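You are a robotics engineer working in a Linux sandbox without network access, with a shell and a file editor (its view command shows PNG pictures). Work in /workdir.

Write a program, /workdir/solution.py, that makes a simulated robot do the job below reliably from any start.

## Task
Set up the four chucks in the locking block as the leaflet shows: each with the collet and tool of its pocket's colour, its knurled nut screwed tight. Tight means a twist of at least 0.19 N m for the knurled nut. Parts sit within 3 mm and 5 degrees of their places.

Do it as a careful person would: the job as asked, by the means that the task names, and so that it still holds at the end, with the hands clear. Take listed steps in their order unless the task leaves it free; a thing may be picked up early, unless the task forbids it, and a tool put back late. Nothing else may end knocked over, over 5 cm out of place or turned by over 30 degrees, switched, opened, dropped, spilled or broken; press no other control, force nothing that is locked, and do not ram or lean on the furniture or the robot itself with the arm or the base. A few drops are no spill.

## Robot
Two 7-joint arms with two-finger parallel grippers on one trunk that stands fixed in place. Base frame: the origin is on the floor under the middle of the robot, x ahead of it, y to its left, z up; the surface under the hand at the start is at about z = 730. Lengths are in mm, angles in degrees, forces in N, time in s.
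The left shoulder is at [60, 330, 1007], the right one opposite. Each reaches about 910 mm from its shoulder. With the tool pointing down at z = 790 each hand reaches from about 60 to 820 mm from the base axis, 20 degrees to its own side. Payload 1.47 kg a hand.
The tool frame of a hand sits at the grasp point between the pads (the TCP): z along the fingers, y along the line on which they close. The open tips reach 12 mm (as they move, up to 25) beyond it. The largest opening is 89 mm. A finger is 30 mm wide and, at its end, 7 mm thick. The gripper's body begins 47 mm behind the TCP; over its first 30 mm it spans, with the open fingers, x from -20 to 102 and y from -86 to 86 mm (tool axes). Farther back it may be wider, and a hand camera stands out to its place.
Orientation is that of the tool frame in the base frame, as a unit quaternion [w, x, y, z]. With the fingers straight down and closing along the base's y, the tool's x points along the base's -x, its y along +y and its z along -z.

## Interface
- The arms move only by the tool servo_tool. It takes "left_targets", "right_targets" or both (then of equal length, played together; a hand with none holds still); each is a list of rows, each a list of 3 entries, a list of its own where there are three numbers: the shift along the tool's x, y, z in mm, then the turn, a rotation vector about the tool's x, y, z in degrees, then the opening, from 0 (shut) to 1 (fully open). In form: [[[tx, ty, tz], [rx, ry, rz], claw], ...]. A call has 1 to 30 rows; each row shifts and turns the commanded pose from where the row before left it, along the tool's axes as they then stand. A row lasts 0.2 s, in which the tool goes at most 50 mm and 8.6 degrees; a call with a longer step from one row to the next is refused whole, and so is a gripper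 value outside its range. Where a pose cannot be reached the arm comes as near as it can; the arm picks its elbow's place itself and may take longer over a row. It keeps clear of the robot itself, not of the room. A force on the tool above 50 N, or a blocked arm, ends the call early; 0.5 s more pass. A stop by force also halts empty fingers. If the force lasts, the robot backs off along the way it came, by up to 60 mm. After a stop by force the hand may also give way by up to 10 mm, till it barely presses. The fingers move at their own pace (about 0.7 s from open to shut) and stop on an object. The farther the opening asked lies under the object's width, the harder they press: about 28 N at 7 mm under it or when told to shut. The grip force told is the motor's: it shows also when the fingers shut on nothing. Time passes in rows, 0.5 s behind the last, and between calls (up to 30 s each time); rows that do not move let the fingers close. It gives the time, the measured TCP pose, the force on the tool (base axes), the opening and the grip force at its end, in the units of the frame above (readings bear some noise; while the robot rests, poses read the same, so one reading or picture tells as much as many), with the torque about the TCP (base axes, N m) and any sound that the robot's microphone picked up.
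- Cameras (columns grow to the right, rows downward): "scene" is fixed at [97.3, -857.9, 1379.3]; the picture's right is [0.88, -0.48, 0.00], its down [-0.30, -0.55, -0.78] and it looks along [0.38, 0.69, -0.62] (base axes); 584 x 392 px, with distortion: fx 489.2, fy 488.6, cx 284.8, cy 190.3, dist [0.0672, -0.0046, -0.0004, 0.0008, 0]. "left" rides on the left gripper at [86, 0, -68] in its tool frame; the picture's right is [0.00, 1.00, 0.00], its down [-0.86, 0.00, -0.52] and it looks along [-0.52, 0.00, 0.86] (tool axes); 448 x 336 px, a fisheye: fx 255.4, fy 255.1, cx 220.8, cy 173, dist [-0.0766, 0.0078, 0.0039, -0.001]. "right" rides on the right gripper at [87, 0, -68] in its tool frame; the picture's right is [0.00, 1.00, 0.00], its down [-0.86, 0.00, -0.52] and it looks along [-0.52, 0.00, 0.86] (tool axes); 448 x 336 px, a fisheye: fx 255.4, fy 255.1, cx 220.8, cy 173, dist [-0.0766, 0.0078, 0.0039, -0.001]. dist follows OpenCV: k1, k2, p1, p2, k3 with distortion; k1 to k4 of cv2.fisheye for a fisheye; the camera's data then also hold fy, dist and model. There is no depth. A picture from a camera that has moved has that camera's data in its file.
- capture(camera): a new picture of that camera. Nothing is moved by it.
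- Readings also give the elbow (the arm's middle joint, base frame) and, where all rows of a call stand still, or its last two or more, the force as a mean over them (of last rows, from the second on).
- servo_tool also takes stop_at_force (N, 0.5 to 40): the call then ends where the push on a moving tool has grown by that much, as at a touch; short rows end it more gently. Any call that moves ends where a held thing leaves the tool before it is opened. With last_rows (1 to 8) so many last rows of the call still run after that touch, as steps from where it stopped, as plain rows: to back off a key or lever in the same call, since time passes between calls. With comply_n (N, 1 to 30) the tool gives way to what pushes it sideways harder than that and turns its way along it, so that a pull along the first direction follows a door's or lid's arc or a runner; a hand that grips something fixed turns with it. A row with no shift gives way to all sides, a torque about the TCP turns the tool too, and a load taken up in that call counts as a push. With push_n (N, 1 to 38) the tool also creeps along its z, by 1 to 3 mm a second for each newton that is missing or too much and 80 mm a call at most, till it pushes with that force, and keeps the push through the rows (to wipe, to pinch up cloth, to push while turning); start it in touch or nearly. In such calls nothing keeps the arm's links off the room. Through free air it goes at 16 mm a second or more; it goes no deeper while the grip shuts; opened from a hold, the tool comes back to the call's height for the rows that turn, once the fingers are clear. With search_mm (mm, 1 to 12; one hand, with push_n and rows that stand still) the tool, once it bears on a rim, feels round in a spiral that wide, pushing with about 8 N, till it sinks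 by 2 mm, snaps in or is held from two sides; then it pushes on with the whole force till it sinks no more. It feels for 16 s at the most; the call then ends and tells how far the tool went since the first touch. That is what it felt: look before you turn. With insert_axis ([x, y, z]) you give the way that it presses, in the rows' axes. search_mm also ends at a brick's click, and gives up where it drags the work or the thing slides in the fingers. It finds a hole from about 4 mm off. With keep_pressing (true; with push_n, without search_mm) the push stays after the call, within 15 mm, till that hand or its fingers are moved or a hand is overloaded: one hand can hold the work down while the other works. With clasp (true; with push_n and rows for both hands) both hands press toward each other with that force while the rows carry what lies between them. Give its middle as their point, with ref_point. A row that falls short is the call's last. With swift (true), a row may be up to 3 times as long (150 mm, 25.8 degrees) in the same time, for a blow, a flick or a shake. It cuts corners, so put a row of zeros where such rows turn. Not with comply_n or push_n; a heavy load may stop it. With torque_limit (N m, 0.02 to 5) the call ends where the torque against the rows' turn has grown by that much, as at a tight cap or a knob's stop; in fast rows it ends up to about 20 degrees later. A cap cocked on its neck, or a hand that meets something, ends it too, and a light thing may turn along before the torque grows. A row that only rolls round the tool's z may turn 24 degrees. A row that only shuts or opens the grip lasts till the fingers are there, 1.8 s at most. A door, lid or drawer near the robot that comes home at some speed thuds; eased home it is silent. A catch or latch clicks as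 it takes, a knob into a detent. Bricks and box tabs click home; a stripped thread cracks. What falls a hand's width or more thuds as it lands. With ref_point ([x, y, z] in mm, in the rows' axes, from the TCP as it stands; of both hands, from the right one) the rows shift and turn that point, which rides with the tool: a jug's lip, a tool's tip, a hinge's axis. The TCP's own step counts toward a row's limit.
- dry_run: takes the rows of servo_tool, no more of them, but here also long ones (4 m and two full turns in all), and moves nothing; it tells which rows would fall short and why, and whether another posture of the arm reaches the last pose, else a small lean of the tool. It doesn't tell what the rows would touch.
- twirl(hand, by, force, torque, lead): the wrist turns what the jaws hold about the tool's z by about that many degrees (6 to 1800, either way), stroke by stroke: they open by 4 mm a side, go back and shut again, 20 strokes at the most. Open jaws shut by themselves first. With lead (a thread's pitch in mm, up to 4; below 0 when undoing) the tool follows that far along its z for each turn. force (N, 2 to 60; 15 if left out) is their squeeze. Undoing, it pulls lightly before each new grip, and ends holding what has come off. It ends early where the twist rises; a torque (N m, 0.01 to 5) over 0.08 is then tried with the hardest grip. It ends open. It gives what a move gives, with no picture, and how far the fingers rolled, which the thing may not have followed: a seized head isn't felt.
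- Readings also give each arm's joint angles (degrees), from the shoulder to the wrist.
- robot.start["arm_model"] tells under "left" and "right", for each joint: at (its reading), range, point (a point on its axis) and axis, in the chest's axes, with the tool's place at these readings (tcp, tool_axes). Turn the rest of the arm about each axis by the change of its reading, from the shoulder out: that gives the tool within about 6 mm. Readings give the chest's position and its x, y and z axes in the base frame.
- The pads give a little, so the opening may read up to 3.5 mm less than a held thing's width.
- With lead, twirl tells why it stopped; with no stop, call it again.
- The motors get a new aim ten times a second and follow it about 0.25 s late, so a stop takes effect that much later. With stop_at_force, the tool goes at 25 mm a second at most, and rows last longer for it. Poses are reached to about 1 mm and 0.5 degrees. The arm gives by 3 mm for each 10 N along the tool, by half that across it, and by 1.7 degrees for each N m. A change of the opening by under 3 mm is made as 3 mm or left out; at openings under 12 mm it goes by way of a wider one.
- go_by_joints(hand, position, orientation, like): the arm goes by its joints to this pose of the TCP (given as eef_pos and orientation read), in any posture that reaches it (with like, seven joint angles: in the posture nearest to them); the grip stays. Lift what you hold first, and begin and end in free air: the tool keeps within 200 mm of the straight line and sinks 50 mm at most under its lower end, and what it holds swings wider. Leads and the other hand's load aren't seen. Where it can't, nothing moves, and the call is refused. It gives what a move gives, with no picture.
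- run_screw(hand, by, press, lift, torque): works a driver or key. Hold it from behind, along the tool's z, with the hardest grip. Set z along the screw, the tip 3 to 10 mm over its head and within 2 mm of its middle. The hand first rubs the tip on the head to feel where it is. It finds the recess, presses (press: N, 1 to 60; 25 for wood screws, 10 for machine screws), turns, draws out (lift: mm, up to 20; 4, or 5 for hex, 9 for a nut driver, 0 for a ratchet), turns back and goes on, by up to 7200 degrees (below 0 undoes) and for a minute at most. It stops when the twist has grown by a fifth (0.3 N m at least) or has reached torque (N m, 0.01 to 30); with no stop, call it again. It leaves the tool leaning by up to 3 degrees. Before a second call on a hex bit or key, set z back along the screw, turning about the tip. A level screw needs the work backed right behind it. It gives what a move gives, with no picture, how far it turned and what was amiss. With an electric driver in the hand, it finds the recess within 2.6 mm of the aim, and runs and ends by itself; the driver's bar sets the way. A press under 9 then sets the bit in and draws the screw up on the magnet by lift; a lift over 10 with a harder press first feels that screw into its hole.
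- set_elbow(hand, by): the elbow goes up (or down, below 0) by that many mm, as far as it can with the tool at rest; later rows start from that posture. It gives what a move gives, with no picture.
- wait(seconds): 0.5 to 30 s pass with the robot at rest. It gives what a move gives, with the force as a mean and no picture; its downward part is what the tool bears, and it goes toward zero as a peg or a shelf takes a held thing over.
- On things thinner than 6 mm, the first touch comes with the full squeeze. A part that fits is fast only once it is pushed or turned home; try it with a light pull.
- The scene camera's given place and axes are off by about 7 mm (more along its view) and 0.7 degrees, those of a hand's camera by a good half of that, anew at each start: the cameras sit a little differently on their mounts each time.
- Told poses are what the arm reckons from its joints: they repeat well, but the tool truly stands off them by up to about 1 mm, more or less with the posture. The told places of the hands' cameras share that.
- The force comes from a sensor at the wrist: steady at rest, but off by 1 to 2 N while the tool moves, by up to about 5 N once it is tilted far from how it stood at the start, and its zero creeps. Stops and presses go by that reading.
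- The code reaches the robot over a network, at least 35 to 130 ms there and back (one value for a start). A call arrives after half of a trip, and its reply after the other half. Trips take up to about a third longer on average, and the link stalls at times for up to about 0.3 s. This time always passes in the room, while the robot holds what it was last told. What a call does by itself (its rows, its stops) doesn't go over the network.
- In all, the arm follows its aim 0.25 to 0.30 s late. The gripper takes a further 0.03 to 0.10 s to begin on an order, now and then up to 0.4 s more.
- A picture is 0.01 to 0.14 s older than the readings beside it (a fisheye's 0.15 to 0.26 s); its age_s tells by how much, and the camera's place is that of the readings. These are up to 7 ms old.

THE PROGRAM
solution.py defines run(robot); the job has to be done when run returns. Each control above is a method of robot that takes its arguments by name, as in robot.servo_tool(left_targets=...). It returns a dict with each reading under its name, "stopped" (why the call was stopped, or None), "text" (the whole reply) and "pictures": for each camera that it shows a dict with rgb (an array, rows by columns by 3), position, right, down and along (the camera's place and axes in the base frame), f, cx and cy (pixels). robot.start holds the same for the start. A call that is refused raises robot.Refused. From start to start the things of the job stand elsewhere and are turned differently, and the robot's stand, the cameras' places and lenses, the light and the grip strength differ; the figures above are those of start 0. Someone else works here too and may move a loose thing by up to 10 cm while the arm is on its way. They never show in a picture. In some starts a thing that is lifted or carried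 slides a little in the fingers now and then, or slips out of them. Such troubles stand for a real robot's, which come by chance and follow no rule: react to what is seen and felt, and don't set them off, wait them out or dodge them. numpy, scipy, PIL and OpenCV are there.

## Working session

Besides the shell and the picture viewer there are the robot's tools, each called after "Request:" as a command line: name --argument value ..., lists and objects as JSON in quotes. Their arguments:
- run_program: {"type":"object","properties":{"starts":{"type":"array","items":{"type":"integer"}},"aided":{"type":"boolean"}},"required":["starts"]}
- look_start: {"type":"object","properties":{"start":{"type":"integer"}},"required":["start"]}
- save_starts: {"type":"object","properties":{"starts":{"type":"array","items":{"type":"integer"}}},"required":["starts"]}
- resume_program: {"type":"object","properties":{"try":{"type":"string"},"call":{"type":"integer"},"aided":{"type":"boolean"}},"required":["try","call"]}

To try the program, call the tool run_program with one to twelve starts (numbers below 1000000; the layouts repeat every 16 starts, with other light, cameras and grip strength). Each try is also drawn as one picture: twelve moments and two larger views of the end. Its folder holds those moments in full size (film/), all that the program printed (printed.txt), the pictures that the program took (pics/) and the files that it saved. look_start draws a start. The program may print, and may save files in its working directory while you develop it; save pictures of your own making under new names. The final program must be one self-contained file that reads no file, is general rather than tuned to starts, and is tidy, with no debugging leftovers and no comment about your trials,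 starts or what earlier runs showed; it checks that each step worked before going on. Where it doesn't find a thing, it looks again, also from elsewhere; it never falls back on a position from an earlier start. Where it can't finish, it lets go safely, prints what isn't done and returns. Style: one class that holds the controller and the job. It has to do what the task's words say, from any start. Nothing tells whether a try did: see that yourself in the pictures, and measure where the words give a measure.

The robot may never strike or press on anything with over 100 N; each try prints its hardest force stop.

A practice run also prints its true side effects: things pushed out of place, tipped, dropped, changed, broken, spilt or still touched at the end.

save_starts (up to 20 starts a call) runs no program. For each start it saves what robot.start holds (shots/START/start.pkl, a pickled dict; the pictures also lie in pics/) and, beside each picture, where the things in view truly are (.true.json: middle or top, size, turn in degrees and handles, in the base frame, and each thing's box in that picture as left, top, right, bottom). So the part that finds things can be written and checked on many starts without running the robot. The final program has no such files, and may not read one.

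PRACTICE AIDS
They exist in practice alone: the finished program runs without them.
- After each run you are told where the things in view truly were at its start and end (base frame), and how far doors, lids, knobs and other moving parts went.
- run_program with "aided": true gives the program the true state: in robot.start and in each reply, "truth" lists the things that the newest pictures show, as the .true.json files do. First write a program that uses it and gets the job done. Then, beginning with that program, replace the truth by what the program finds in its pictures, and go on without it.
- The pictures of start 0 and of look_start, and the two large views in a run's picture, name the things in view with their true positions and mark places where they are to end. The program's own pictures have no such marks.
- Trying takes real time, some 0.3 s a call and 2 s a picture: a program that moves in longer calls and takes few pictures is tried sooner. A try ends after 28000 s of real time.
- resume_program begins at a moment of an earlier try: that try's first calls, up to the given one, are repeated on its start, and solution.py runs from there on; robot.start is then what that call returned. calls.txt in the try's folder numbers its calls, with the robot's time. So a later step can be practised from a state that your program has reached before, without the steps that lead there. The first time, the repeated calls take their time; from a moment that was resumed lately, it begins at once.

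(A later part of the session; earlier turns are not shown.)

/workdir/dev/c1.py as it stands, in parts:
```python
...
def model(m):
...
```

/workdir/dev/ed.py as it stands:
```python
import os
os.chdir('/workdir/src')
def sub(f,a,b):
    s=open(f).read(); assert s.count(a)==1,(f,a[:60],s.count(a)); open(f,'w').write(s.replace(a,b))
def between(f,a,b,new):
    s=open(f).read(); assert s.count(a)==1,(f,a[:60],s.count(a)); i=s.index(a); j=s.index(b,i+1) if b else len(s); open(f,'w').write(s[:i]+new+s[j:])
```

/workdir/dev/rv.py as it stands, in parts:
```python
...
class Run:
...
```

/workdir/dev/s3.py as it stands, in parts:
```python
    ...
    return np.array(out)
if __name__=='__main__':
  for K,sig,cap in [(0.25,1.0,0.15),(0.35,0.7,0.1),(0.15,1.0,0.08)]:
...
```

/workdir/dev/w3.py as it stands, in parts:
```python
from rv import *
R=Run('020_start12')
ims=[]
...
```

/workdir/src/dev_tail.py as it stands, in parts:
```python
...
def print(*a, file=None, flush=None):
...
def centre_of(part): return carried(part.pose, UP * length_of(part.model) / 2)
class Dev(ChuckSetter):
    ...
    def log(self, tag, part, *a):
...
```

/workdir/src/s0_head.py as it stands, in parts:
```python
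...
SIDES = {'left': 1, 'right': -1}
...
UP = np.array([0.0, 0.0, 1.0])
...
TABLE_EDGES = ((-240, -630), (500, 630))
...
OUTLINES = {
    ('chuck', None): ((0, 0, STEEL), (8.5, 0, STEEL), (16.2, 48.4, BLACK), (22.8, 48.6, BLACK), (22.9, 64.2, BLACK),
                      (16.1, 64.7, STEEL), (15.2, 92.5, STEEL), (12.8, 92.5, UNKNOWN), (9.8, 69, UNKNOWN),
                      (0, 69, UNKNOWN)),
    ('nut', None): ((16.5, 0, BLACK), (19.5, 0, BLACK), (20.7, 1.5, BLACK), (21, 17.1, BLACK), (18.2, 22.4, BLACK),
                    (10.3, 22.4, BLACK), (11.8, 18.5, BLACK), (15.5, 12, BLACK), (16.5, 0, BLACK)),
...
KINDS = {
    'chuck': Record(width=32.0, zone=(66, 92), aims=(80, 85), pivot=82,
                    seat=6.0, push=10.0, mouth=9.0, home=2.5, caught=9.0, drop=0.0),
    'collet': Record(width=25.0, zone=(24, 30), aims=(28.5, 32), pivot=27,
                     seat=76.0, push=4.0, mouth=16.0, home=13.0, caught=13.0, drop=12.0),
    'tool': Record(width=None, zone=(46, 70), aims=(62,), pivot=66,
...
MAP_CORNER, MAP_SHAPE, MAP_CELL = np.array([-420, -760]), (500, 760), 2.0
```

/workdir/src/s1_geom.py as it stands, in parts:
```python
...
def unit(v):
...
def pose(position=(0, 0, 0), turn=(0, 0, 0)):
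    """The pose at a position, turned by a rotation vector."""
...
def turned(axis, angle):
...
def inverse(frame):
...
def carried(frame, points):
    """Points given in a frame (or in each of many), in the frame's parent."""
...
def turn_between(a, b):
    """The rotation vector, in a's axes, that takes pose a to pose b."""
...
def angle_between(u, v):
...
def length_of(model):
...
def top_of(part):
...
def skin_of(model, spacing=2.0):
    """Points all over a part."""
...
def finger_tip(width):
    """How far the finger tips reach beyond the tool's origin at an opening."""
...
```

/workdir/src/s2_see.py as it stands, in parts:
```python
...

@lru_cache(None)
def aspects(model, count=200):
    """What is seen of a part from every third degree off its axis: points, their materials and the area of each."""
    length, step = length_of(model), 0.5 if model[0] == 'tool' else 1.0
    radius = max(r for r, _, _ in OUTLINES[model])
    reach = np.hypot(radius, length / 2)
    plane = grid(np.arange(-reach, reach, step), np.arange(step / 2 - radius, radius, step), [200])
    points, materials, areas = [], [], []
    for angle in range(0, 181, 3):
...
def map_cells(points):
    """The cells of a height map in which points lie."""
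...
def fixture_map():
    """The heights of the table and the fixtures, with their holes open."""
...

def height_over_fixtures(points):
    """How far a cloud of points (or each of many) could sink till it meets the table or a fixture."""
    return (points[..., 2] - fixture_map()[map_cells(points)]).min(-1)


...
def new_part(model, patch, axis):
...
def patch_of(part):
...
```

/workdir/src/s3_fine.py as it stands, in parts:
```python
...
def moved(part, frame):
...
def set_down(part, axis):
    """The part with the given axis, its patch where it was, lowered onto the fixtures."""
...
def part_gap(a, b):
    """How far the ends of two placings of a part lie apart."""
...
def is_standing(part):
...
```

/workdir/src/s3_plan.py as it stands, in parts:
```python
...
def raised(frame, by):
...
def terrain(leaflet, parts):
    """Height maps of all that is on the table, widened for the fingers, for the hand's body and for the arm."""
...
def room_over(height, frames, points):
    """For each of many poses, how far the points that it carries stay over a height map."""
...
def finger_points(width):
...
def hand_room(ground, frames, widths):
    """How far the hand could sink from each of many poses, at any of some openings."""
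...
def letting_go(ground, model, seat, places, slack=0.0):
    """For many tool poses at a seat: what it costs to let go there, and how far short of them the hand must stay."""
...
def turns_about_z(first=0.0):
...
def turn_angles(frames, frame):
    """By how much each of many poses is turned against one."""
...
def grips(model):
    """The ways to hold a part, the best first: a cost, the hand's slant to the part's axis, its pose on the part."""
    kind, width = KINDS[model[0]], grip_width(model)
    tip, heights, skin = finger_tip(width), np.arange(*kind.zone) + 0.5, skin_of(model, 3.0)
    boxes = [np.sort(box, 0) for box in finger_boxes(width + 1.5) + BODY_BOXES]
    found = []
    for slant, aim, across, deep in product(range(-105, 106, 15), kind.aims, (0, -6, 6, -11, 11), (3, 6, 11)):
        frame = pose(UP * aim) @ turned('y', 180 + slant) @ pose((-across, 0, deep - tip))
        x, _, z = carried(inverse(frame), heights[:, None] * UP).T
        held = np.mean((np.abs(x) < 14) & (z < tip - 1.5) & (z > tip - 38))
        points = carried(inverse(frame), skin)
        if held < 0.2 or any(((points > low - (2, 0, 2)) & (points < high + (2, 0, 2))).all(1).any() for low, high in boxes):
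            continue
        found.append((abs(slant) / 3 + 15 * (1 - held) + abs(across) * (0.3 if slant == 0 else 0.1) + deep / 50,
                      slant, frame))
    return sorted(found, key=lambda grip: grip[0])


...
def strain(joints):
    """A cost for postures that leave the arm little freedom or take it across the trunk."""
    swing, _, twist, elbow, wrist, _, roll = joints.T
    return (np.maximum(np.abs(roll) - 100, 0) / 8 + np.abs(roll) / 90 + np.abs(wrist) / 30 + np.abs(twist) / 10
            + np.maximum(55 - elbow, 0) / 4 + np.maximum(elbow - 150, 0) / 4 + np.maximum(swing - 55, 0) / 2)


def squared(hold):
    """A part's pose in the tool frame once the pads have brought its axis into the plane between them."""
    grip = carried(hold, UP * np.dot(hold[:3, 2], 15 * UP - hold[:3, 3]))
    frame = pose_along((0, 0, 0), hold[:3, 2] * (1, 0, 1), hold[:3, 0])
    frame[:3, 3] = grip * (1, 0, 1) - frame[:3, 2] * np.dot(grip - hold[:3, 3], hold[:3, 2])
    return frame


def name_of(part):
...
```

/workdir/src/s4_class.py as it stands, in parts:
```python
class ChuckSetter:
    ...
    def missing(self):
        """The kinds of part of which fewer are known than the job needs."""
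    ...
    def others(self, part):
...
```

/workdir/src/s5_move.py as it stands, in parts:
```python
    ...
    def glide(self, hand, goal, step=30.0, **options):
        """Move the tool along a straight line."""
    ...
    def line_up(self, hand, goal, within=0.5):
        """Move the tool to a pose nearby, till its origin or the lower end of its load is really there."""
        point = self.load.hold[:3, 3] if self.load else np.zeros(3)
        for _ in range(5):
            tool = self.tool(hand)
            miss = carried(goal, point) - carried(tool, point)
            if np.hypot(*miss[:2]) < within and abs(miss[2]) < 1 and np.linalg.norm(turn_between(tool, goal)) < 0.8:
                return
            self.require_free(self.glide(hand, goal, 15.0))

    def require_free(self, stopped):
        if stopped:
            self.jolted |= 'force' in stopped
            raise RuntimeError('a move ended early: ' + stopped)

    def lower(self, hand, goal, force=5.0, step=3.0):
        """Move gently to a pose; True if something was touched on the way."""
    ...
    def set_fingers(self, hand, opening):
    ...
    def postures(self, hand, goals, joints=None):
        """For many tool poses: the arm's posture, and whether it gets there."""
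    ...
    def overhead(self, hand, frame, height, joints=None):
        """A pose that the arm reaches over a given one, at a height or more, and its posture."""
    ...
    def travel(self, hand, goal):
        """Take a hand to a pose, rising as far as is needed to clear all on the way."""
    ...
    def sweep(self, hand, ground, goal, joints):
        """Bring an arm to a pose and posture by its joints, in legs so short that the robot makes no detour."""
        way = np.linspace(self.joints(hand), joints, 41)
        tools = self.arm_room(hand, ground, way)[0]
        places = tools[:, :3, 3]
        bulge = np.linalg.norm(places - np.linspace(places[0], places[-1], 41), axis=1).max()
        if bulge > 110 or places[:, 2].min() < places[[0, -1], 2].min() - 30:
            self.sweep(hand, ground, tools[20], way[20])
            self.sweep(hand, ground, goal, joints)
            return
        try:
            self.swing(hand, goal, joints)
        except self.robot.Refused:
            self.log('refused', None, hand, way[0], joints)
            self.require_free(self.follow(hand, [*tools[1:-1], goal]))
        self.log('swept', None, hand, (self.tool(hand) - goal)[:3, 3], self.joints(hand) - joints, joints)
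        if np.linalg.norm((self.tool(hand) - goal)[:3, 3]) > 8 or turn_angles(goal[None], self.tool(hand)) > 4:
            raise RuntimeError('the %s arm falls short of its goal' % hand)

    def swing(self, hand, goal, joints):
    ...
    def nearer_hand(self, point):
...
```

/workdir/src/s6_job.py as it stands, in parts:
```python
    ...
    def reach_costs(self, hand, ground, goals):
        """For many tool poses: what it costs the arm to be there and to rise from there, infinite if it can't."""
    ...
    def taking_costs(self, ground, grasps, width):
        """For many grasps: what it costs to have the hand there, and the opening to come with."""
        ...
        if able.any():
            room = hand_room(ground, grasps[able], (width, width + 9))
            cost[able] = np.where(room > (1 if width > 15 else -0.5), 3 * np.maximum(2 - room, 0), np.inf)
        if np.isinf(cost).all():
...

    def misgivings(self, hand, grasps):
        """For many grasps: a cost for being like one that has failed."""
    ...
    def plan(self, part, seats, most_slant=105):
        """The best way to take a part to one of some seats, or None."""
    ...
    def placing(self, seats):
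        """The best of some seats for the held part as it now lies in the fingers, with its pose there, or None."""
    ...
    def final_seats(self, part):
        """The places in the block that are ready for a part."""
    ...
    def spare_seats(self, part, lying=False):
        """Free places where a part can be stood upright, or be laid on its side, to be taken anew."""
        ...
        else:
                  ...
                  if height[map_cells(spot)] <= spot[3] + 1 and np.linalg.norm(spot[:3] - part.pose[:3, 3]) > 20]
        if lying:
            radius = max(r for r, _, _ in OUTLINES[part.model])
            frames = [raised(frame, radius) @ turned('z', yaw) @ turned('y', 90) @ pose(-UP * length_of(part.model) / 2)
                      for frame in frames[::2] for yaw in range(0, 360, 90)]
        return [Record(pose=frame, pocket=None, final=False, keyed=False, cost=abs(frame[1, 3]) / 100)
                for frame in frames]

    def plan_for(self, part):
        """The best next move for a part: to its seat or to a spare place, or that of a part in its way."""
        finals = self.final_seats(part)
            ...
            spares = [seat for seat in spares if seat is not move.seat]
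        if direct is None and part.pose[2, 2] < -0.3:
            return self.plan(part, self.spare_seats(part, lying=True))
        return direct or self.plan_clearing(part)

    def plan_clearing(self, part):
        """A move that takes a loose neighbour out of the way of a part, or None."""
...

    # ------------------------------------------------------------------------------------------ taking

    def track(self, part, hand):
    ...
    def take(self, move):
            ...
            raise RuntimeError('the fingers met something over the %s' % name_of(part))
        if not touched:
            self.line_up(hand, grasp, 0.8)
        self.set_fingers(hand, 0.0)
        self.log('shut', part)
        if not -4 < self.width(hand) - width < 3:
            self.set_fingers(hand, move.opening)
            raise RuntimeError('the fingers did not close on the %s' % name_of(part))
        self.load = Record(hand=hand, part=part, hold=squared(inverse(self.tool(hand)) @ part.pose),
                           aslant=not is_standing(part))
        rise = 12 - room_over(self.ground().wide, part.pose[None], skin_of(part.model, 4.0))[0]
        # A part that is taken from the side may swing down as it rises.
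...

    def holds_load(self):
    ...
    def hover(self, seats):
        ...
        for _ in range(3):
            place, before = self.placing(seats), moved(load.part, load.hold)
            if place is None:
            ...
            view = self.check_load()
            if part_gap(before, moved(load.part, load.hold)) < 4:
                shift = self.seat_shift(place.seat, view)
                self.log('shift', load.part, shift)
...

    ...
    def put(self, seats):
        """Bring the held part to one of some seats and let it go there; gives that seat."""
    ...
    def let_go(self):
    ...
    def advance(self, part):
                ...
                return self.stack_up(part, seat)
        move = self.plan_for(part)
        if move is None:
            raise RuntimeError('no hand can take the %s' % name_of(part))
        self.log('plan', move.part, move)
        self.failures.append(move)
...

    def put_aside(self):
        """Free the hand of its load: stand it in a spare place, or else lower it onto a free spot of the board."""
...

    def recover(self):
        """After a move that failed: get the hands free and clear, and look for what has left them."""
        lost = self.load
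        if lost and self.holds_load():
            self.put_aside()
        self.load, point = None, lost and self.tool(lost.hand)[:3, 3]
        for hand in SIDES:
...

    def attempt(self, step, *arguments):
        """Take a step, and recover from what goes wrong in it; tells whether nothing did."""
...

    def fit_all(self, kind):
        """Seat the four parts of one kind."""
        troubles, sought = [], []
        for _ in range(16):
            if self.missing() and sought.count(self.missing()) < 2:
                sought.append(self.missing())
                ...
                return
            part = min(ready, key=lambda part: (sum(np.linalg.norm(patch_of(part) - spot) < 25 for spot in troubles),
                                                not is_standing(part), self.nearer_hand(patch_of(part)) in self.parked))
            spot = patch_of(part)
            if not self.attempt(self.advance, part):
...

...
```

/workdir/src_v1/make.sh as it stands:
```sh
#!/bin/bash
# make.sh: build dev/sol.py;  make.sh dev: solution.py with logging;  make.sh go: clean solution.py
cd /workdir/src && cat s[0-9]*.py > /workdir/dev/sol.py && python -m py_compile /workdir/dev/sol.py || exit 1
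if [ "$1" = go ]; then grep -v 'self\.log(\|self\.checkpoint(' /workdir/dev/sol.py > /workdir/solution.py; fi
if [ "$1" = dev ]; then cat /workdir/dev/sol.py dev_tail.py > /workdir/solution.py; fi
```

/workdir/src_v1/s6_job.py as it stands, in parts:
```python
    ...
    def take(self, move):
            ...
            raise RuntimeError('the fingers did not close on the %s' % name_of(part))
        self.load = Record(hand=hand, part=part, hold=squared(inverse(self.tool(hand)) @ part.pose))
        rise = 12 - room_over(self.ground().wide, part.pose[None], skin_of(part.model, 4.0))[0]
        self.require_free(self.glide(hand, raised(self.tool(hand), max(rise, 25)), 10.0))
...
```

```bash
cd /workdir/dev; cat > p.py <<'E'
from ed import *
sub('s3_plan.py',"product(range(-105, 106, 15), kind.aims","product(range(-150, 151, 15), kind.aims")
sub('s3_plan.py',"+ np.maximum(elbow - 150, 0) / 4 + np.maximum(swing - 55, 0) / 2)","+ np.maximum(elbow - 150, 0) / 4\n            + np.maximum(swing - 55, 0) / 2 + np.maximum(swing - 68, 0) * 4)")
sub('s3_plan.py',"def squared(hold):",'''def strokes(ground, part):
    """Level strokes of the shut fingers that roll or push a part into the open: a cost, the first and last pose."""
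    skin, fingers = carried(part.pose, skin_of(part.model)), finger_points(0)[::2]
    alone = np.full(MAP_SHAPE, -1000, np.float32)
    np.maximum.at(alone, map_cells(skin), skin[:, 2])
    alone = cv2.dilate(alone, None)
    free = (ground.fine < skin[:, 2].min() + 6) & table_map()
    clearance = np.minimum(ndimage.distance_transform_edt(free) * MAP_CELL, 45)
    middle, steps = skin.mean(0) * (1, 1, 0), np.arange(-70, 71, 2)
    for heading in range(0, 360, 30):
        ahead, aside = turned('z', heading)[:3, :2].T
        moves = skin + np.arange(0, 31, 5)[:, None, None] * ahead
        gaps = (moves[..., 2] - fixture_map()[map_cells(moves)]).min(1)
        if gaps.min() < gaps[0] - 3:
            continue
        for offset, turn in product((0, -15, 15, -30, 30), range(0, 360, 90)):
            frames = np.tile(turned('z', heading + turn) @ turned('y', 180), (len(steps), 1, 1))
            frames[:, :3, 3] = middle + offset * aside + steps[:, None] * ahead
            on_part, on_ground = -room_over(alone, frames, fingers), 1.5 - hand_room(ground, frames, (0,))
            crest = np.argmax(on_part > on_part.max() - 1)
            lowest = np.maximum.accumulate(on_ground[:crest + 15][::-1])[::-1][:crest + 1]
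            level = np.maximum(np.maximum(lowest, on_part[:crest + 1] - 3), on_part.max() - 26)
            first = np.argmin(level + (crest - np.arange(crest + 1)) / 8)
            if level[first] < on_part.max() - 1 and on_part.max() > 0:
                cost = abs(offset) / 10 + 2 * (turn % 180 == 0) - clearance[map_cells(moves[-1])].mean()
                cost -= min(on_part.max() - level[first], 12) / 2
                yield cost, raised(frames[first], level[first]), raised(frames[len(steps[:crest + 15]) - 1], level[first])


def squared(hold):''')
sub('s2_see.py',"def height_over_fixtures(points):",'''@lru_cache(None)
def table_map():
    """The cells of a height map that lie on the table."""
    places = np.moveaxis(np.indices(MAP_SHAPE), 0, -1) * MAP_CELL + MAP_CORNER
    return ((places > TABLE_EDGES[0]) & (places < TABLE_EDGES[1])).all(-1)


def height_over_fixtures(points):''')
sub('s5_move.py',"""        for _ in range(5):
            tool = self.tool(hand)
            miss = carried(goal, point) - carried(tool, point)
            if np.hypot(*miss[:2]) < within and abs(miss[2]) < 1 and np.linalg.norm(turn_between(tool, goal)) < 0.8:
                return
            self.require_free(self.glide(hand, goal, 15.0))
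""","""        for _ in range(5):
            tool = self.tool(hand)
            miss = carried(goal, point) - carried(tool, point)
            if np.hypot(*miss[:2]) < within and abs(miss[2]) < 1 and np.linalg.norm(turn_between(tool, goal)) < 0.8:
                return
            self.require_free(self.glide(hand, goal, 15.0))
        self.require_at(hand, goal, 3.0)

    def require_at(self, hand, goal, within):
        tool = self.tool(hand)
        if np.linalg.norm((tool - goal)[:3, 3]) > within or np.linalg.norm(turn_between(tool, goal)) > 4:
            raise RuntimeError('the %s arm falls short of its goal' % hand)
""")
sub('s5_move.py',"""        if np.linalg.norm((self.tool(hand) - goal)[:3, 3]) > 8 or turn_angles(goal[None], self.tool(hand)) > 4:
            raise RuntimeError('the %s arm falls short of its goal' % hand)
""","""        self.require_at(hand, goal, 8.0)
""")
sub('s6_job.py',"place, before = self.placing(seats), moved(load.part, load.hold)","place, before = self.placing(seats), load.hold")
sub('s6_job.py',"            if part_gap(before, moved(load.part, load.hold)) < 4:\n","""            slide = part_gap(moved(load.part, before), moved(load.part, load.hold))
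            if slide < 4 and np.linalg.norm(turn_between(before, load.hold)) < 12:
""")
sub('s6_job.py',"""        self.load = Record(hand=hand, part=part, hold=squared(inverse(self.tool(hand)) @ part.pose),
                           aslant=not is_standing(part))
""","""        self.load = Record(hand=hand, part=part, hold=squared(inverse(self.tool(hand)) @ part.pose))
""")
sub('s6_job.py',"""        if direct is None and part.pose[2, 2] < -0.3:
            return self.plan(part, self.spare_seats(part, lying=True))
        return direct or self.plan_clearing(part)
""","""        if direct is None and part.pose[2, 2] < -0.3:
            direct = self.plan(part, self.spare_seats(part, lying=True), 150)
        return direct or self.plan_clearing(part)
""")
sub('s6_job.py',"    # ------------------------------------------------------------------------------------------ taking\n",'''    def plan_nudge(self, part):
        """The best stroke that moves a part which can't be taken as it lies, or None."""
        ground, best = terrain(self.leaflet, self.others(part)), Record(cost=np.inf)
        found = list(strokes(ground, part))
        for hand in SIDES if found else ():
            cost, firsts, lasts = map(np.array, zip(*found))
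            cost += self.misgivings(hand, firsts) + self.reach_costs(hand, ground, firsts) / 2
            cost += self.reach_costs(hand, ground, lasts) / 2
            if cost.min() < best.cost:
                best = Record(cost=cost.min(), hand=hand, grasp=firsts[cost.argmin()], last=lasts[cost.argmin()])
        return best if np.isfinite(best.cost) else None

    # ------------------------------------------------------------------------------------------ taking

    def nudge(self, part):
        """Roll or push a part a little way with the shut fingers."""
        stroke = self.plan_nudge(part)
        if stroke is None:
            raise RuntimeError('no hand can get at the %s' % name_of(part))
        hand, first = stroke.hand, stroke.grasp
        self.log('nudge', part, hand, stroke.cost, first[:3, 3], stroke.last[:3, 3], first[:3, 1])
        self.failures.append(stroke)
        above = raised(first, max(25 - hand_room(self.ground(), first[None], (0,))[0], 30))
        self.travel(hand, raised(above, 40))
        self.set_fingers(hand, 0.0)
        self.line_up(hand, above, 0.8)
        self.lower(hand, first, 7.0, 2.0)
        self.lower(hand, pose((stroke.last - first)[:3, 3]) @ self.tool(hand), 15.0)
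        self.require_free(self.glide(hand, raised(self.tool(hand), (above - first)[2, 3] + 40), 10.0))
''')
sub('s6_job.py',"""        move = self.plan_for(part)
        if move is None:
            raise RuntimeError('no hand can take the %s' % name_of(part))
""","""        tried = sum(np.linalg.norm(failed.grasp[:3, 3] - patch_of(part)) < 50 for failed in self.failures)
        move = self.plan_for(part)
        if move is None or (tried % 4 == 3 and self.plan_nudge(part)):
            return self.nudge(part)
""")
between('s6_job.py',"    def put_aside(self):","    def recover(self):",'''    def stand_aside(self):
        self.put(self.spare_seats(self.load.part))

    def carry_aside(self):
        """Bring the held part, however it lies in the fingers, over a free spot of the board."""
        hand = self.load.hand
        for seat in self.spare_seats(self.load.part, lying=True)[::4]:
            goal = pose(seat.pose[:3, 3] - (self.tool(hand) @ self.load.hold)[:3, 3]) @ self.tool(hand)
            if self.overhead(hand, goal, 0):
                return self.travel(hand, raised(goal, 100))

    def put_aside(self):
        """Free the hand of its load: stand it in a spare place, or else lower it till it touches and let it go."""
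        for way in (self.stand_aside, self.carry_aside):
            if self.load and self.holds_load():
                self.succeeds(way)
        if self.load and self.holds_load():
            self.lower(self.load.hand, raised(self.tool(self.load.hand), -300), 5.0, 5.0)
            self.let_go()

''')
between('s6_job.py',"    def attempt(self, step, *arguments):","    def fit_all(self, kind):",'''    def succeeds(self, step, *arguments):
        try:
            step(*arguments)
        except (RuntimeError, self.robot.Refused) as trouble:
            print('Trouble:', trouble)
            return False
        return True

    def attempt(self, step, *arguments):
        """Take a step, and recover from what goes wrong in it; tells whether nothing did."""
        if self.succeeds(step, *arguments):
            return True
        if not self.succeeds(self.recover):
            self.succeeds(self.recover)
        return False

''')
sub('s6_job.py',"""        if lost and self.holds_load():
            self.put_aside()
""","""        self.put_aside()
""")
sub('s6_job.py',"for _ in range(16):\n            if self.missing()","for _ in range(24):\n            if self.missing()")
sub('s6_job.py',"""            part = min(ready, key=lambda part: (sum(np.linalg.norm(patch_of(part) - spot) < 25 for spot in troubles),
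                                                not is_standing(part), self.nearer_hand(patch_of(part)) in self.parked))
""","""            part = min(ready, key=lambda part: self.urgency(part, troubles))
""")
sub('s6_job.py',"    def fit_all(self, kind):",'''    def urgency(self, part, troubles):
        """A key to sort by: first what gave no trouble, lies close to the block, stands upright, is near the hand."""
        patch = patch_of(part)
        return (sum(np.linalg.norm(patch - spot) < 25 for spot in troubles),
                is_standing(part) or abs(patch[0]) > 90 or abs(patch[1]) > 200,
                not is_standing(part), self.nearer_hand(patch) in self.parked)

    def fit_all(self, kind):''')
E
python p.py; ../src/make.sh; cat > n1.py <<'E'
from rv import *
import time
R=Run('020_start12'); J=R.J; J.failures=[]
p=[p for p in J.parts if p.model[0]=='chuck' and not p.seated][0]
print(centre_of(p),p.pose[:3,2])
t=time.time(); s=J.plan_nudge(p); print(s and (s.cost,s.hand,s.grasp[:3,3],s.last[:3,3],s.grasp[:3,1]),time.time()-t)
R=Run('020_start7','nut'); J=R.J; J.failures=[]
base=[q for q in J.parts if q.seated]
def test(model,c,axis,tag):
    p=new_part(model,np.array(c,float),unit(axis)); p=set_down(p,unit(axis)); p.slots_known=model[0]=='chuck'
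    n=list(KINDS).index(model[0]); J.stacks=[s[:n] for s in S0]
    J.parts=[q for s in J.stacks for q in s]+[p]
    out=[]
    for k in range(4):
        t=time.time(); m=J.plan_for(p); dt=time.time()-t
        if m is None:
            s=J.plan_nudge(p); out.append('NUDGE %s'%(s and (round(s.cost),s.grasp[:3,3].round(),(s.last-s.grasp)[:3,3].round()),)); break
        out.append('%s c%.0f s%d hz%.0f ->%s z%.0f (%.0fs)'%(m.hand[0],m.cost,m.slant,angle_between(m.grasp[:3,2],-UP),m.seat.pose[:3,3].round(),m.seat.pose[2,2],dt))
        if m.seat.final: break
        p.pose=m.seat.pose
    print(tag,model,c,' | '.join(out),flush=True)
S0=[list(s) for s in J.stacks]
for c in [(-100,20,10),(90,-60,10),(-63,0,10)]:
    test(('nut',None),c,(0,0,-1),'inv'); test(('nut',None),c,(1,0,0),'side+x'); test(('nut',None),c,(-1,0,0),'side-x'); test(('nut',None),c,(0,1,0),'side y')
    test(('collet',1),c,(0,0,-1),'inv'); test(('collet',1),c,(0,1,0.15),'lie y');
    test(('tool',0),c,(0,1,0),'lie y')
test(('tool',0),(-110,0,0),(1,0,0),'lie x'); test(('tool',0),(-110,0,0),(-1,0,0),'lie -x'); test(('tool',3),(-47,0,0),(0,1,0),'wall')
test(('collet',1),(-53,0,0),(0,1,0.15),'wall'); test(('chuck',None),(-100,0,0),(0,0,-1),'inv')
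E
OMP_NUM_THREADS=1 python n1.py
```

```text
[65.85 95.69 21.46] [-0.23 -0.93  0.29]
(np.float64(-39.095840034535065), 'right', array([ 60.67, 122.27,  52.62]), array([84.67, 80.7 , 52.62]), array([ 0.5 , -0.87,  0.  ])) 2.6381261348724365
inv ('nut', None) (-100, 20, 10) r c53 s-120 hz60 ->[-135.  -69.   21.] z0 (5s) | r c28 s60 hz30 ->[-100.    0.    0.] z1 (11s) | r c3 s0 hz0 ->[  0. -38.  93.] z1 (1s)
side+x ('nut', None) (-100, 20, 10) NUDGE (-50, array([-70.,   3.,  41.]), array([-38.,  22.,   0.]))
side-x ('nut', None) (-100, 20, 10) r c34 s60 hz30 ->[-100.    0.    0.] z1 (18s) | r c3 s0 hz0 ->[  0. -38.  93.] z1 (1s)
side y ('nut', None) (-100, 20, 10) r c40 s60 hz30 ->[-135.    0.    0.] z1 (24s) | r c2 s0 hz0 ->[  0. -38.  93.] z1 (1s)
inv ('collet', 1) (-100, 20, 10) NUDGE (-50, array([-72.,   4.,  28.]), array([-36.,  21.,   0.]))
lie y ('collet', 1) (-100, 20, 10) r c31 s75 hz6 ->[ 0. 38. 76.] z1 (3s)
lie y ('tool', 0) (-100, 20, 10) NUDGE None
inv ('nut', None) (90, -60, 10) NUDGE (-37, array([ 60., -86.,  41.]), array([ 0., 28.,  0.]))
side+x ('nut', None) (90, -60, 10) NUDGE None
side-x ('nut', None) (90, -60, 10) NUDGE None
side y ('nut', None) (90, -60, 10) NUDGE (-43, array([ 60., -82.,  41.]), array([ 0., 30.,  0.]))
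inv ('collet', 1) (90, -60, 10) NUDGE None
lie y ('collet', 1) (90, -60, 10) r c58 s105 hz24 ->[ 0. 38. 76.] z1 (5s)
lie y ('tool', 0) (90, -60, 10) NUDGE None
inv ('nut', None) (-63, 0, 10) r c65 s-120 hz60 ->[-135.  -69.   21.] z0 (5s) | r c28 s60 hz30 ->[-100.    0.    0.] z1 (10s) | r c3 s0 hz0 ->[  0. -38.  93.] z1 (1s)
side+x ('nut', None) (-63, 0, 10) NUDGE (-36, array([-64., -34.,  45.]), array([-26.,  15.,   0.]))
side-x ('nut', None) (-63, 0, 10) r c34 s60 hz30 ->[-100.    0.    0.] z1 (9s) | r c3 s0 hz0 ->[  0. -38.  93.] z1 (1s)
side y ('nut', None) (-63, 0, 10) NUDGE (-38, array([-68., -32.,  26.]), array([-26.,  15.,   0.]))
inv ('collet', 1) (-63, 0, 10) NUDGE (-40, array([-68., -32.,  27.]), array([-26.,  15.,   0.]))
lie y ('collet', 1) (-63, 0, 10) NUDGE (-36, array([-68.,  22.,  32.]), array([-26., -15.,   0.]))
lie y ('tool', 0) (-63, 0, 10) NUDGE None
lie x ('tool', 0) (-110, 0, 0) NUDGE None
lie -x ('tool', 0) (-110, 0, 0) NUDGE None
wall ('tool', 3) (-47, 0, 0) NUDGE None
wall ('collet', 1) (-53, 0, 0) NUDGE (-26, array([-68.,  24.,  26.]), array([-19., -33.,   0.]))
inv ('chuck', None) (-100, 0, 0) NUDGE (-51, array([-84.,  28.,  86.]), array([-21., -36.,   0.]))
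```

```bash
cd /workdir/dev; cat > n2.py <<'E'
from rv import *
import time
R=Run('020_start7','nut'); J=R.J; J.failures=[]
S0=[list(s) for s in J.stacks]
def make(model,c,axis):
    p=new_part(model,np.array(c,float),unit(axis)); p.pose[2,3]-=height_over_fixtures(carried(p.pose,skin_of(model))); p.slots_known=model[0]=='chuck'
    n=list(KINDS).index(model[0]); J.stacks=[s[:n] for s in S0]
    J.parts=[q for s in J.stacks for q in s]+[p]
    return p
if __name__=='__main__':
    p=make(('tool',0),(-110,0,0),(0,1,0)); print(p.pose)
    g=terrain(J.leaflet,J.others(p))
    print(len(list(strokes(g,p))))
    turns=turns_about_z(np.degrees(np.arctan2(p.pose[2,1],p.pose[2,0]))); seat=J.final_seats(p)[0]
    for base,slant,frame in grips(p.model):
        if abs(slant)>105: continue
        gr=p.pose@turns@frame; t,o=J.taking_costs(g,gr,6.0)
        if np.isfinite(t).any():
            pl=seat.pose@turns@frame
            print(round(base),slant,np.round(frame[:3,3]),'take',np.flatnonzero(np.isfinite(t)),[np.isfinite(J.reach_costs(h,g,gr)+t).sum() for h in SIDES],'give',np.isfinite(letting_go(g,p.model,seat,pl)[0]).sum(),[(J.postures(h,pl)[1].sum(),np.isfinite(J.reach_costs(h,g,pl)).sum(),np.isfinite(J.reach_costs(h,g,pl)+letting_go(g,p.model,seat,pl)[0]).sum()) for h in SIDES])
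E
OMP_NUM_THREADS=1 python n2.py
```

```text
[[   1.      0.02    0.   -110.  ]
 [  -0.      0.      1.    -44.  ]
 [   0.02   -1.      0.      3.  ]
 [   0.      0.      0.      1.  ]]
0
31 -90 [-22.   0.  56.] take [12] [np.int64(1), np.int64(1)] give 4 [(np.int64(12), np.int64(12), np.int64(3)), (np.int64(8), np.int64(8), np.int64(4))]
31 90 [22.  0. 56.] take [0] [np.int64(1), np.int64(1)] give 13 [(np.int64(9), np.int64(9), np.int64(7)), (np.int64(10), np.int64(8), np.int64(4))]
31 -90 [-22.   0.  62.] take [12] [np.int64(1), np.int64(1)] give 4 [(np.int64(12), np.int64(12), np.int64(3)), (np.int64(8), np.int64(8), np.int64(4))]
31 90 [22.  0. 62.] take [0] [np.int64(1), np.int64(1)] give 13 [(np.int64(9), np.int64(9), np.int64(7)), (np.int64(10), np.int64(10), np.int64(6))]
34 -90 [-22.   0.  51.] take [12] [np.int64(1), np.int64(1)] give 4 [(np.int64(12), np.int64(12), np.int64(3)), (np.int64(8), np.int64(7), np.int64(4))]
34 90 [22.  0. 51.] take [0] [np.int64(1), np.int64(1)] give 13 [(np.int64(9), np.int64(9), np.int64(7)), (np.int64(10), np.int64(7), np.int64(4))]
36 -90 [-22.   0.  68.] take [12] [np.int64(1), np.int64(1)] give 4 [(np.int64(12), np.int64(12), np.int64(3)), (np.int64(8), np.int64(8), np.int64(4))]
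36 90 [22.  0. 68.] take [0] [np.int64(1), np.int64(1)] give 15 [(np.int64(9), np.int64(9), np.int64(8)), (np.int64(10), np.int64(10), np.int64(7))]
39 -90 [-22.   0.  73.] take [12] [np.int64(1), np.int64(1)] give 4 [(np.int64(12), np.int64(12), np.int64(3)), (np.int64(8), np.int64(8), np.int64(4))]
39 90 [22.  0. 73.] take [0] [np.int64(1), np.int64(1)] give 15 [(np.int64(9), np.int64(9), np.int64(8)), (np.int64(10), np.int64(10), np.int64(7))]
```

```bash
cd /workdir/dev; cat > n3.py <<'E'
from n2 import *
part=make(('tool',0),(-110,0,0),(0,1,0)); ground=terrain(J.leaflet,J.others(part))
skin, fingers = carried(part.pose, skin_of(part.model)), finger_points(0)[::2]
alone = np.full(MAP_SHAPE, -1000, np.float32)
np.maximum.at(alone, map_cells(skin), skin[:, 2])
print(alone.max(), skin.mean(0), finger_tip(0))
steps=np.arange(-70,71,2)
frames = np.tile(turned('z', 180+90) @ turned('y', 180), (len(steps), 1, 1)); frames[:,:3,3]=skin.mean(0)*(1,1,0)+steps[:,None]*np.array([-1,0,0])
print(-room_over(alone, frames, fingers)); print(1.5 - hand_room(ground, frames, (0,)))
print([ (p.model,top_of(p)) for p in J.parts])
E
OMP_NUM_THREADS=1 python n3.py
```

```text
5.9988003 [-110.      0.88    3.  ] 24.358639865002147
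[-980.31 -980.31 -980.31 -980.31 -980.31 -980.31 -980.31 -980.31 -980.31 -980.31 -980.31 -980.31 -980.31 -980.31 -980.31 -980.31 -980.31 -980.31  -31.74  -31.2   -31.81  -24.18  -23.64  -24.25
  -24.18  -14.85  -14.31   17.82   18.36   17.82   18.36   25.15   25.69   25.69   25.15   25.69   25.15   25.69   25.15   25.69   25.08   18.36   17.82   18.36   17.75  -14.92  -24.25  -24.18
  -23.64  -24.25 -980.31  -31.74  -31.2   -31.81 -980.31 -980.31 -980.31 -980.31 -980.31 -980.31 -980.31 -980.31 -980.31 -980.31 -980.31 -980.31 -980.31 -980.31 -980.31 -980.31 -980.31]
[79.86 79.86 79.86 79.86 79.86 79.86 72.86 72.86 72.86 72.86 64.9  64.9  64.9  64.9  60.7  60.7  53.   53.   49.03 34.9  34.9  30.7  25.86 25.86 25.86 25.86 25.86 25.86 25.86 25.86 25.86 25.86 25.86
 25.86 25.86 25.86 25.86 25.86 25.86 25.86 25.86 25.86 25.86 25.86 25.86 25.86 25.86 25.86 25.86 25.86 25.86 25.86 25.86 25.86 25.86 25.86 25.86 25.86 25.86 25.86 25.86 25.86 25.86 25.86 25.86 25.86
 25.86 25.86 25.86 25.86 25.86]
[(('chuck', None), np.float64(98.5)), (('collet', 0), np.float64(110.4)), (('chuck', None), np.float64(98.5)), (('collet', 1), np.float64(110.4)), (('chuck', None), np.float64(98.5)), (('collet', 2), np.float64(110.4)), (('chuck', None), np.float64(98.5)), (('collet', 3), np.float64(110.4)), (('tool', 0), np.float64(5.83346195347818))]
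```

```bash
cd /workdir/dev; cat > p.py <<'E'
from ed import *
sub('s3_plan.py',"finger_points(0)[::2]","finger_points(0)")
sub('s3_plan.py',"""            level = np.maximum(np.maximum(lowest, on_part[:crest + 1] - 3), on_part.max() - 26)
""","""            level = np.maximum(np.maximum(lowest, on_part[:crest + 1] - 3), on_part.max() - depth)
""")
sub('s3_plan.py',"""    for heading in range(0, 360, 30):
""","""    # A part that stands on its head is pushed near the top, so that it tips over.
    depth = 6 if part.pose[2, 2] < -0.9 else 26
    for heading in range(0, 360, 30):
""")
sub('s0_head.py',"zone=(24, 30), aims=(28.5, 32)","zone=(24, 30), aims=(28.5, 32, 25)")
sub('s3_plan.py',"""        found.append((abs(slant) / 3 + 15 * (1 - held) + abs(across) * (0.3 if slant == 0 else 0.1) + deep / 50,
                      slant, frame))
""","""        cost = abs(slant) / 3 + 15 * (1 - held) + abs(across) * (0.3 if slant == 0 else 0.1) + deep / 50
        found.append((cost + 0.5 * kind.aims.index(aim), slant, frame))
""")
sub('s6_job.py',"np.where(room > (1 if width > 15 else -0.5), 3 * np.maximum(2 - room, 0), np.inf)","np.where(room > (1 if width > 15 else -2.5), 3 * np.maximum(2 - room, 0), np.inf)")
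between('s6_job.py',"        if lying:\n            radius","    def plan_for(",'''        if lying:
            radius = max(r for r, _, _ in OUTLINES[part.model])
            frames = [raised(frame, radius) @ turned('z', yaw) @ turned('y', 90) @ pose(-UP * length_of(part.model) / 2)
                      for frame in frames[::-2] for yaw in (180, 90, 270, 0)]
        # A part that lies with its top toward the robot is the easiest to stand up.
        return [Record(pose=frame, pocket=None, final=False, keyed=False, cost=abs(frame[1, 3]) / 100 + 8 * frame[0, 2] + 8 * lying)
                for frame in frames]

''')
sub('s6_job.py',"""        if direct is None and part.pose[2, 2] < -0.3:
""","""        if direct is None and not is_standing(part):
""")
sub('s6_job.py',"""        if not touched:
            self.line_up(hand, grasp, 0.8)
""","""        if not touched:
            self.line_up(hand, grasp, 0.8)
            if width < 15 and not is_standing(part):
                self.lower(hand, raised(grasp, -3), 2.5, 0.5)
""")
E
python p.py; ../src/make.sh; cat > n1.py <<'E'
from n2 import *
def test(model,c,axis,tag):
    p=make(model,c,axis)
    out=[]
    for k in range(4):
        t=time.time(); m=J.plan_for(p); dt=time.time()-t
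        if m is None:
            s=J.plan_nudge(p); out.append('NUDGE %s (%.0fs)'%(s and (round(s.cost),s.grasp[:3,3].round(),(s.last-s.grasp)[:3,3].round()),dt)); break
        out.append('%s c%.0f s%d hz%.0f ->%s %s (%.0fs)'%(m.hand[0],m.cost,m.slant,angle_between(m.grasp[:3,2],-UP),centre_of(moved(p,m.seat.pose)).round(),m.seat.pose[:3,2].round(),dt))
        if m.seat.final: break
        p.pose=m.seat.pose
    print(tag,model,c,re.sub(r'\. +|\.(?=\])',' ',' | '.join(out)),flush=True)
if sys.argv[1]=='a':
  for c in [(-100,20,10),(90,-60,10),(-63,0,10)]:
    test(('nut',None),c,(0,0,-1),'inv'); test(('nut',None),c,(1,0,0),'side+x'); test(('nut',None),c,(0,1,0),'side y')
else:
  for c in [(-100,20,10),(90,-60,10),(-63,0,10)]:
    test(('collet',1),c,(0,0,-1),'inv'); test(('collet',1),c,(0,1,0.15),'lie y');
    test(('tool',0),c,(0,1,0),'lie y')
  test(('tool',0),(-110,0,0),(1,0,0),'lie x'); test(('tool',0),(-110,0,0),(-1,0,0),'lie -x'); test(('tool',3),(-47,0,0),(0,1,0),'wall')
  test(('collet',1),(-53,0,0),(0,1,0.15),'wall'); test(('chuck',None),(-100,0,0),(0,0,-1),'inv')
E
export OMP_NUM_THREADS=1; python n1.py a > o0.txt & python n1.py b > o1.txt; wait; cat o0.txt o1.txt
```

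```text
inv ('nut', None) (-100, 20, 10) r c55 s-120 hz60 ->[-135 -320 21 ] [-1 0 0 ] (5s) | r c30 s-30 hz60 ->[-135 0 11 ] [0 0 1 ] (13s) | r c2 s0 hz0 ->[  0 -38 104 ] [0 0 1 ] (1s)
side+x ('nut', None) (-100, 20, 10) r c37 s-75 hz15 ->[-100 0 21 ] [-1 0 0 ] (17s) | r c28 s60 hz30 ->[-100 0 11 ] [0 0 1 ] (16s) | r c3 s0 hz0 ->[  0 -38 104 ] [0 0 1 ] (1s)
side y ('nut', None) (-100, 20, 10) r c32 s60 hz30 ->[-135 0 11 ] [0 0 1 ] (10s) | r c2 s0 hz0 ->[  0 -38 104 ] [0 0 1 ] (1s)
inv ('nut', None) (90, -60, 10) NUDGE (-40, array([ 60., -90.,  41 ]), array([ 0., 34.,  0 ])) (3s)
side+x ('nut', None) (90, -60, 10) r c44 s105 hz15 ->[-135 0 21 ] [-1 0 0 ] (10s) | r c28 s60 hz30 ->[-100 0 11 ] [0 0 1 ] (15s) | r c3 s0 hz0 ->[  0 -38 104 ] [0 0 1 ] (1s)
side y ('nut', None) (90, -60, 10) l c44 s60 hz30 ->[-100 0 11 ] [0 0 1 ] (7s) | r c3 s0 hz0 ->[  0 -38 104 ] [0 0 1 ] (1s)
inv ('nut', None) (-63, 0, 10) r c66 s-120 hz60 ->[-135 -320 21 ] [-1 0 0 ] (2s) | r c30 s-30 hz60 ->[-135 0 11 ] [0 0 1 ] (11s) | r c2 s0 hz0 ->[  0 -38 104 ] [0 0 1 ] (1s)
side+x ('nut', None) (-63, 0, 10) r c42 s-90 hz0 ->[-100 -160 21 ] [-1 0 0 ] (9s) | r c29 s60 hz30 ->[-100 0 11 ] [0 0 1 ] (15s) | r c3 s0 hz0 ->[  0 -38 104 ] [0 0 1 ] (1s)
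side y ('nut', None) (-63, 0, 10) NUDGE (-38, array([-68., -32.,  33 ]), array([-26.,  15.,   0 ])) (1s)
inv ('collet', 1) (-100, 20, 10) NUDGE (-48, array([-89.,  39.,  53 ]), array([-16., -28.,   0 ])) (7s)
lie y ('collet', 1) (-100, 20, 10) r c31 s75 hz6 ->[ 0 38 93 ] [0 0 1 ] (5s)
lie y ('tool', 0) (-100, 20, 10) l c54 s-90 hz0 ->[  0 112 122 ] [0 0 1 ] (2s)
inv ('collet', 1) (90, -60, 10) NUDGE (-41, array([ 60., -52.,  41 ]), array([ -0., -28.,   0 ])) (3s)
lie y ('collet', 1) (90, -60, 10) l c36 s45 hz36 ->[-100 0 17 ] [0 0 1 ] (11s) | l c5 s0 hz0 ->[ 0 38 93 ] [0 0 1 ] (1s)
lie y ('tool', 0) (90, -60, 10) l c63 s60 hz30 ->[  0 112 122 ] [0 0 1 ] (2s)
inv ('collet', 1) (-63, 0, 10) NUDGE (-42, array([-78.,  26.,  53 ]), array([-26., -15.,   0 ])) (3s)
lie y ('collet', 1) (-63, 0, 10) NUDGE (-36, array([-78.,  24.,  26 ]), array([-19., -33.,   0 ])) (2s)
lie y ('tool', 0) (-63, 0, 10) NUDGE (-16, array([-63.,  57.,  26 ]), array([ -0., -30.,   0 ])) (1s)
lie x ('tool', 0) (-110, 0, 0) r c58 s-90 hz0 ->[  0 112 122 ] [0 0 1 ] (1s)
lie -x ('tool', 0) (-110, 0, 0) r c57 s-90 hz0 ->[  0 112 122 ] [0 0 1 ] (3s)
wall ('tool', 3) (-47, 0, 0) NUDGE (1, array([-62.,  45.,  31 ]), array([ -0., -32.,   0 ])) (1s)
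wall ('collet', 1) (-53, 0, 0) r c46 s75 hz16 ->[ 0 38 93 ] [0 0 1 ] (15s)
inv ('chuck', None) (-100, 0, 0) NUDGE (-48, array([-90.,  17., 111 ]), array([-15., -26.,   0 ])) (1s)
```

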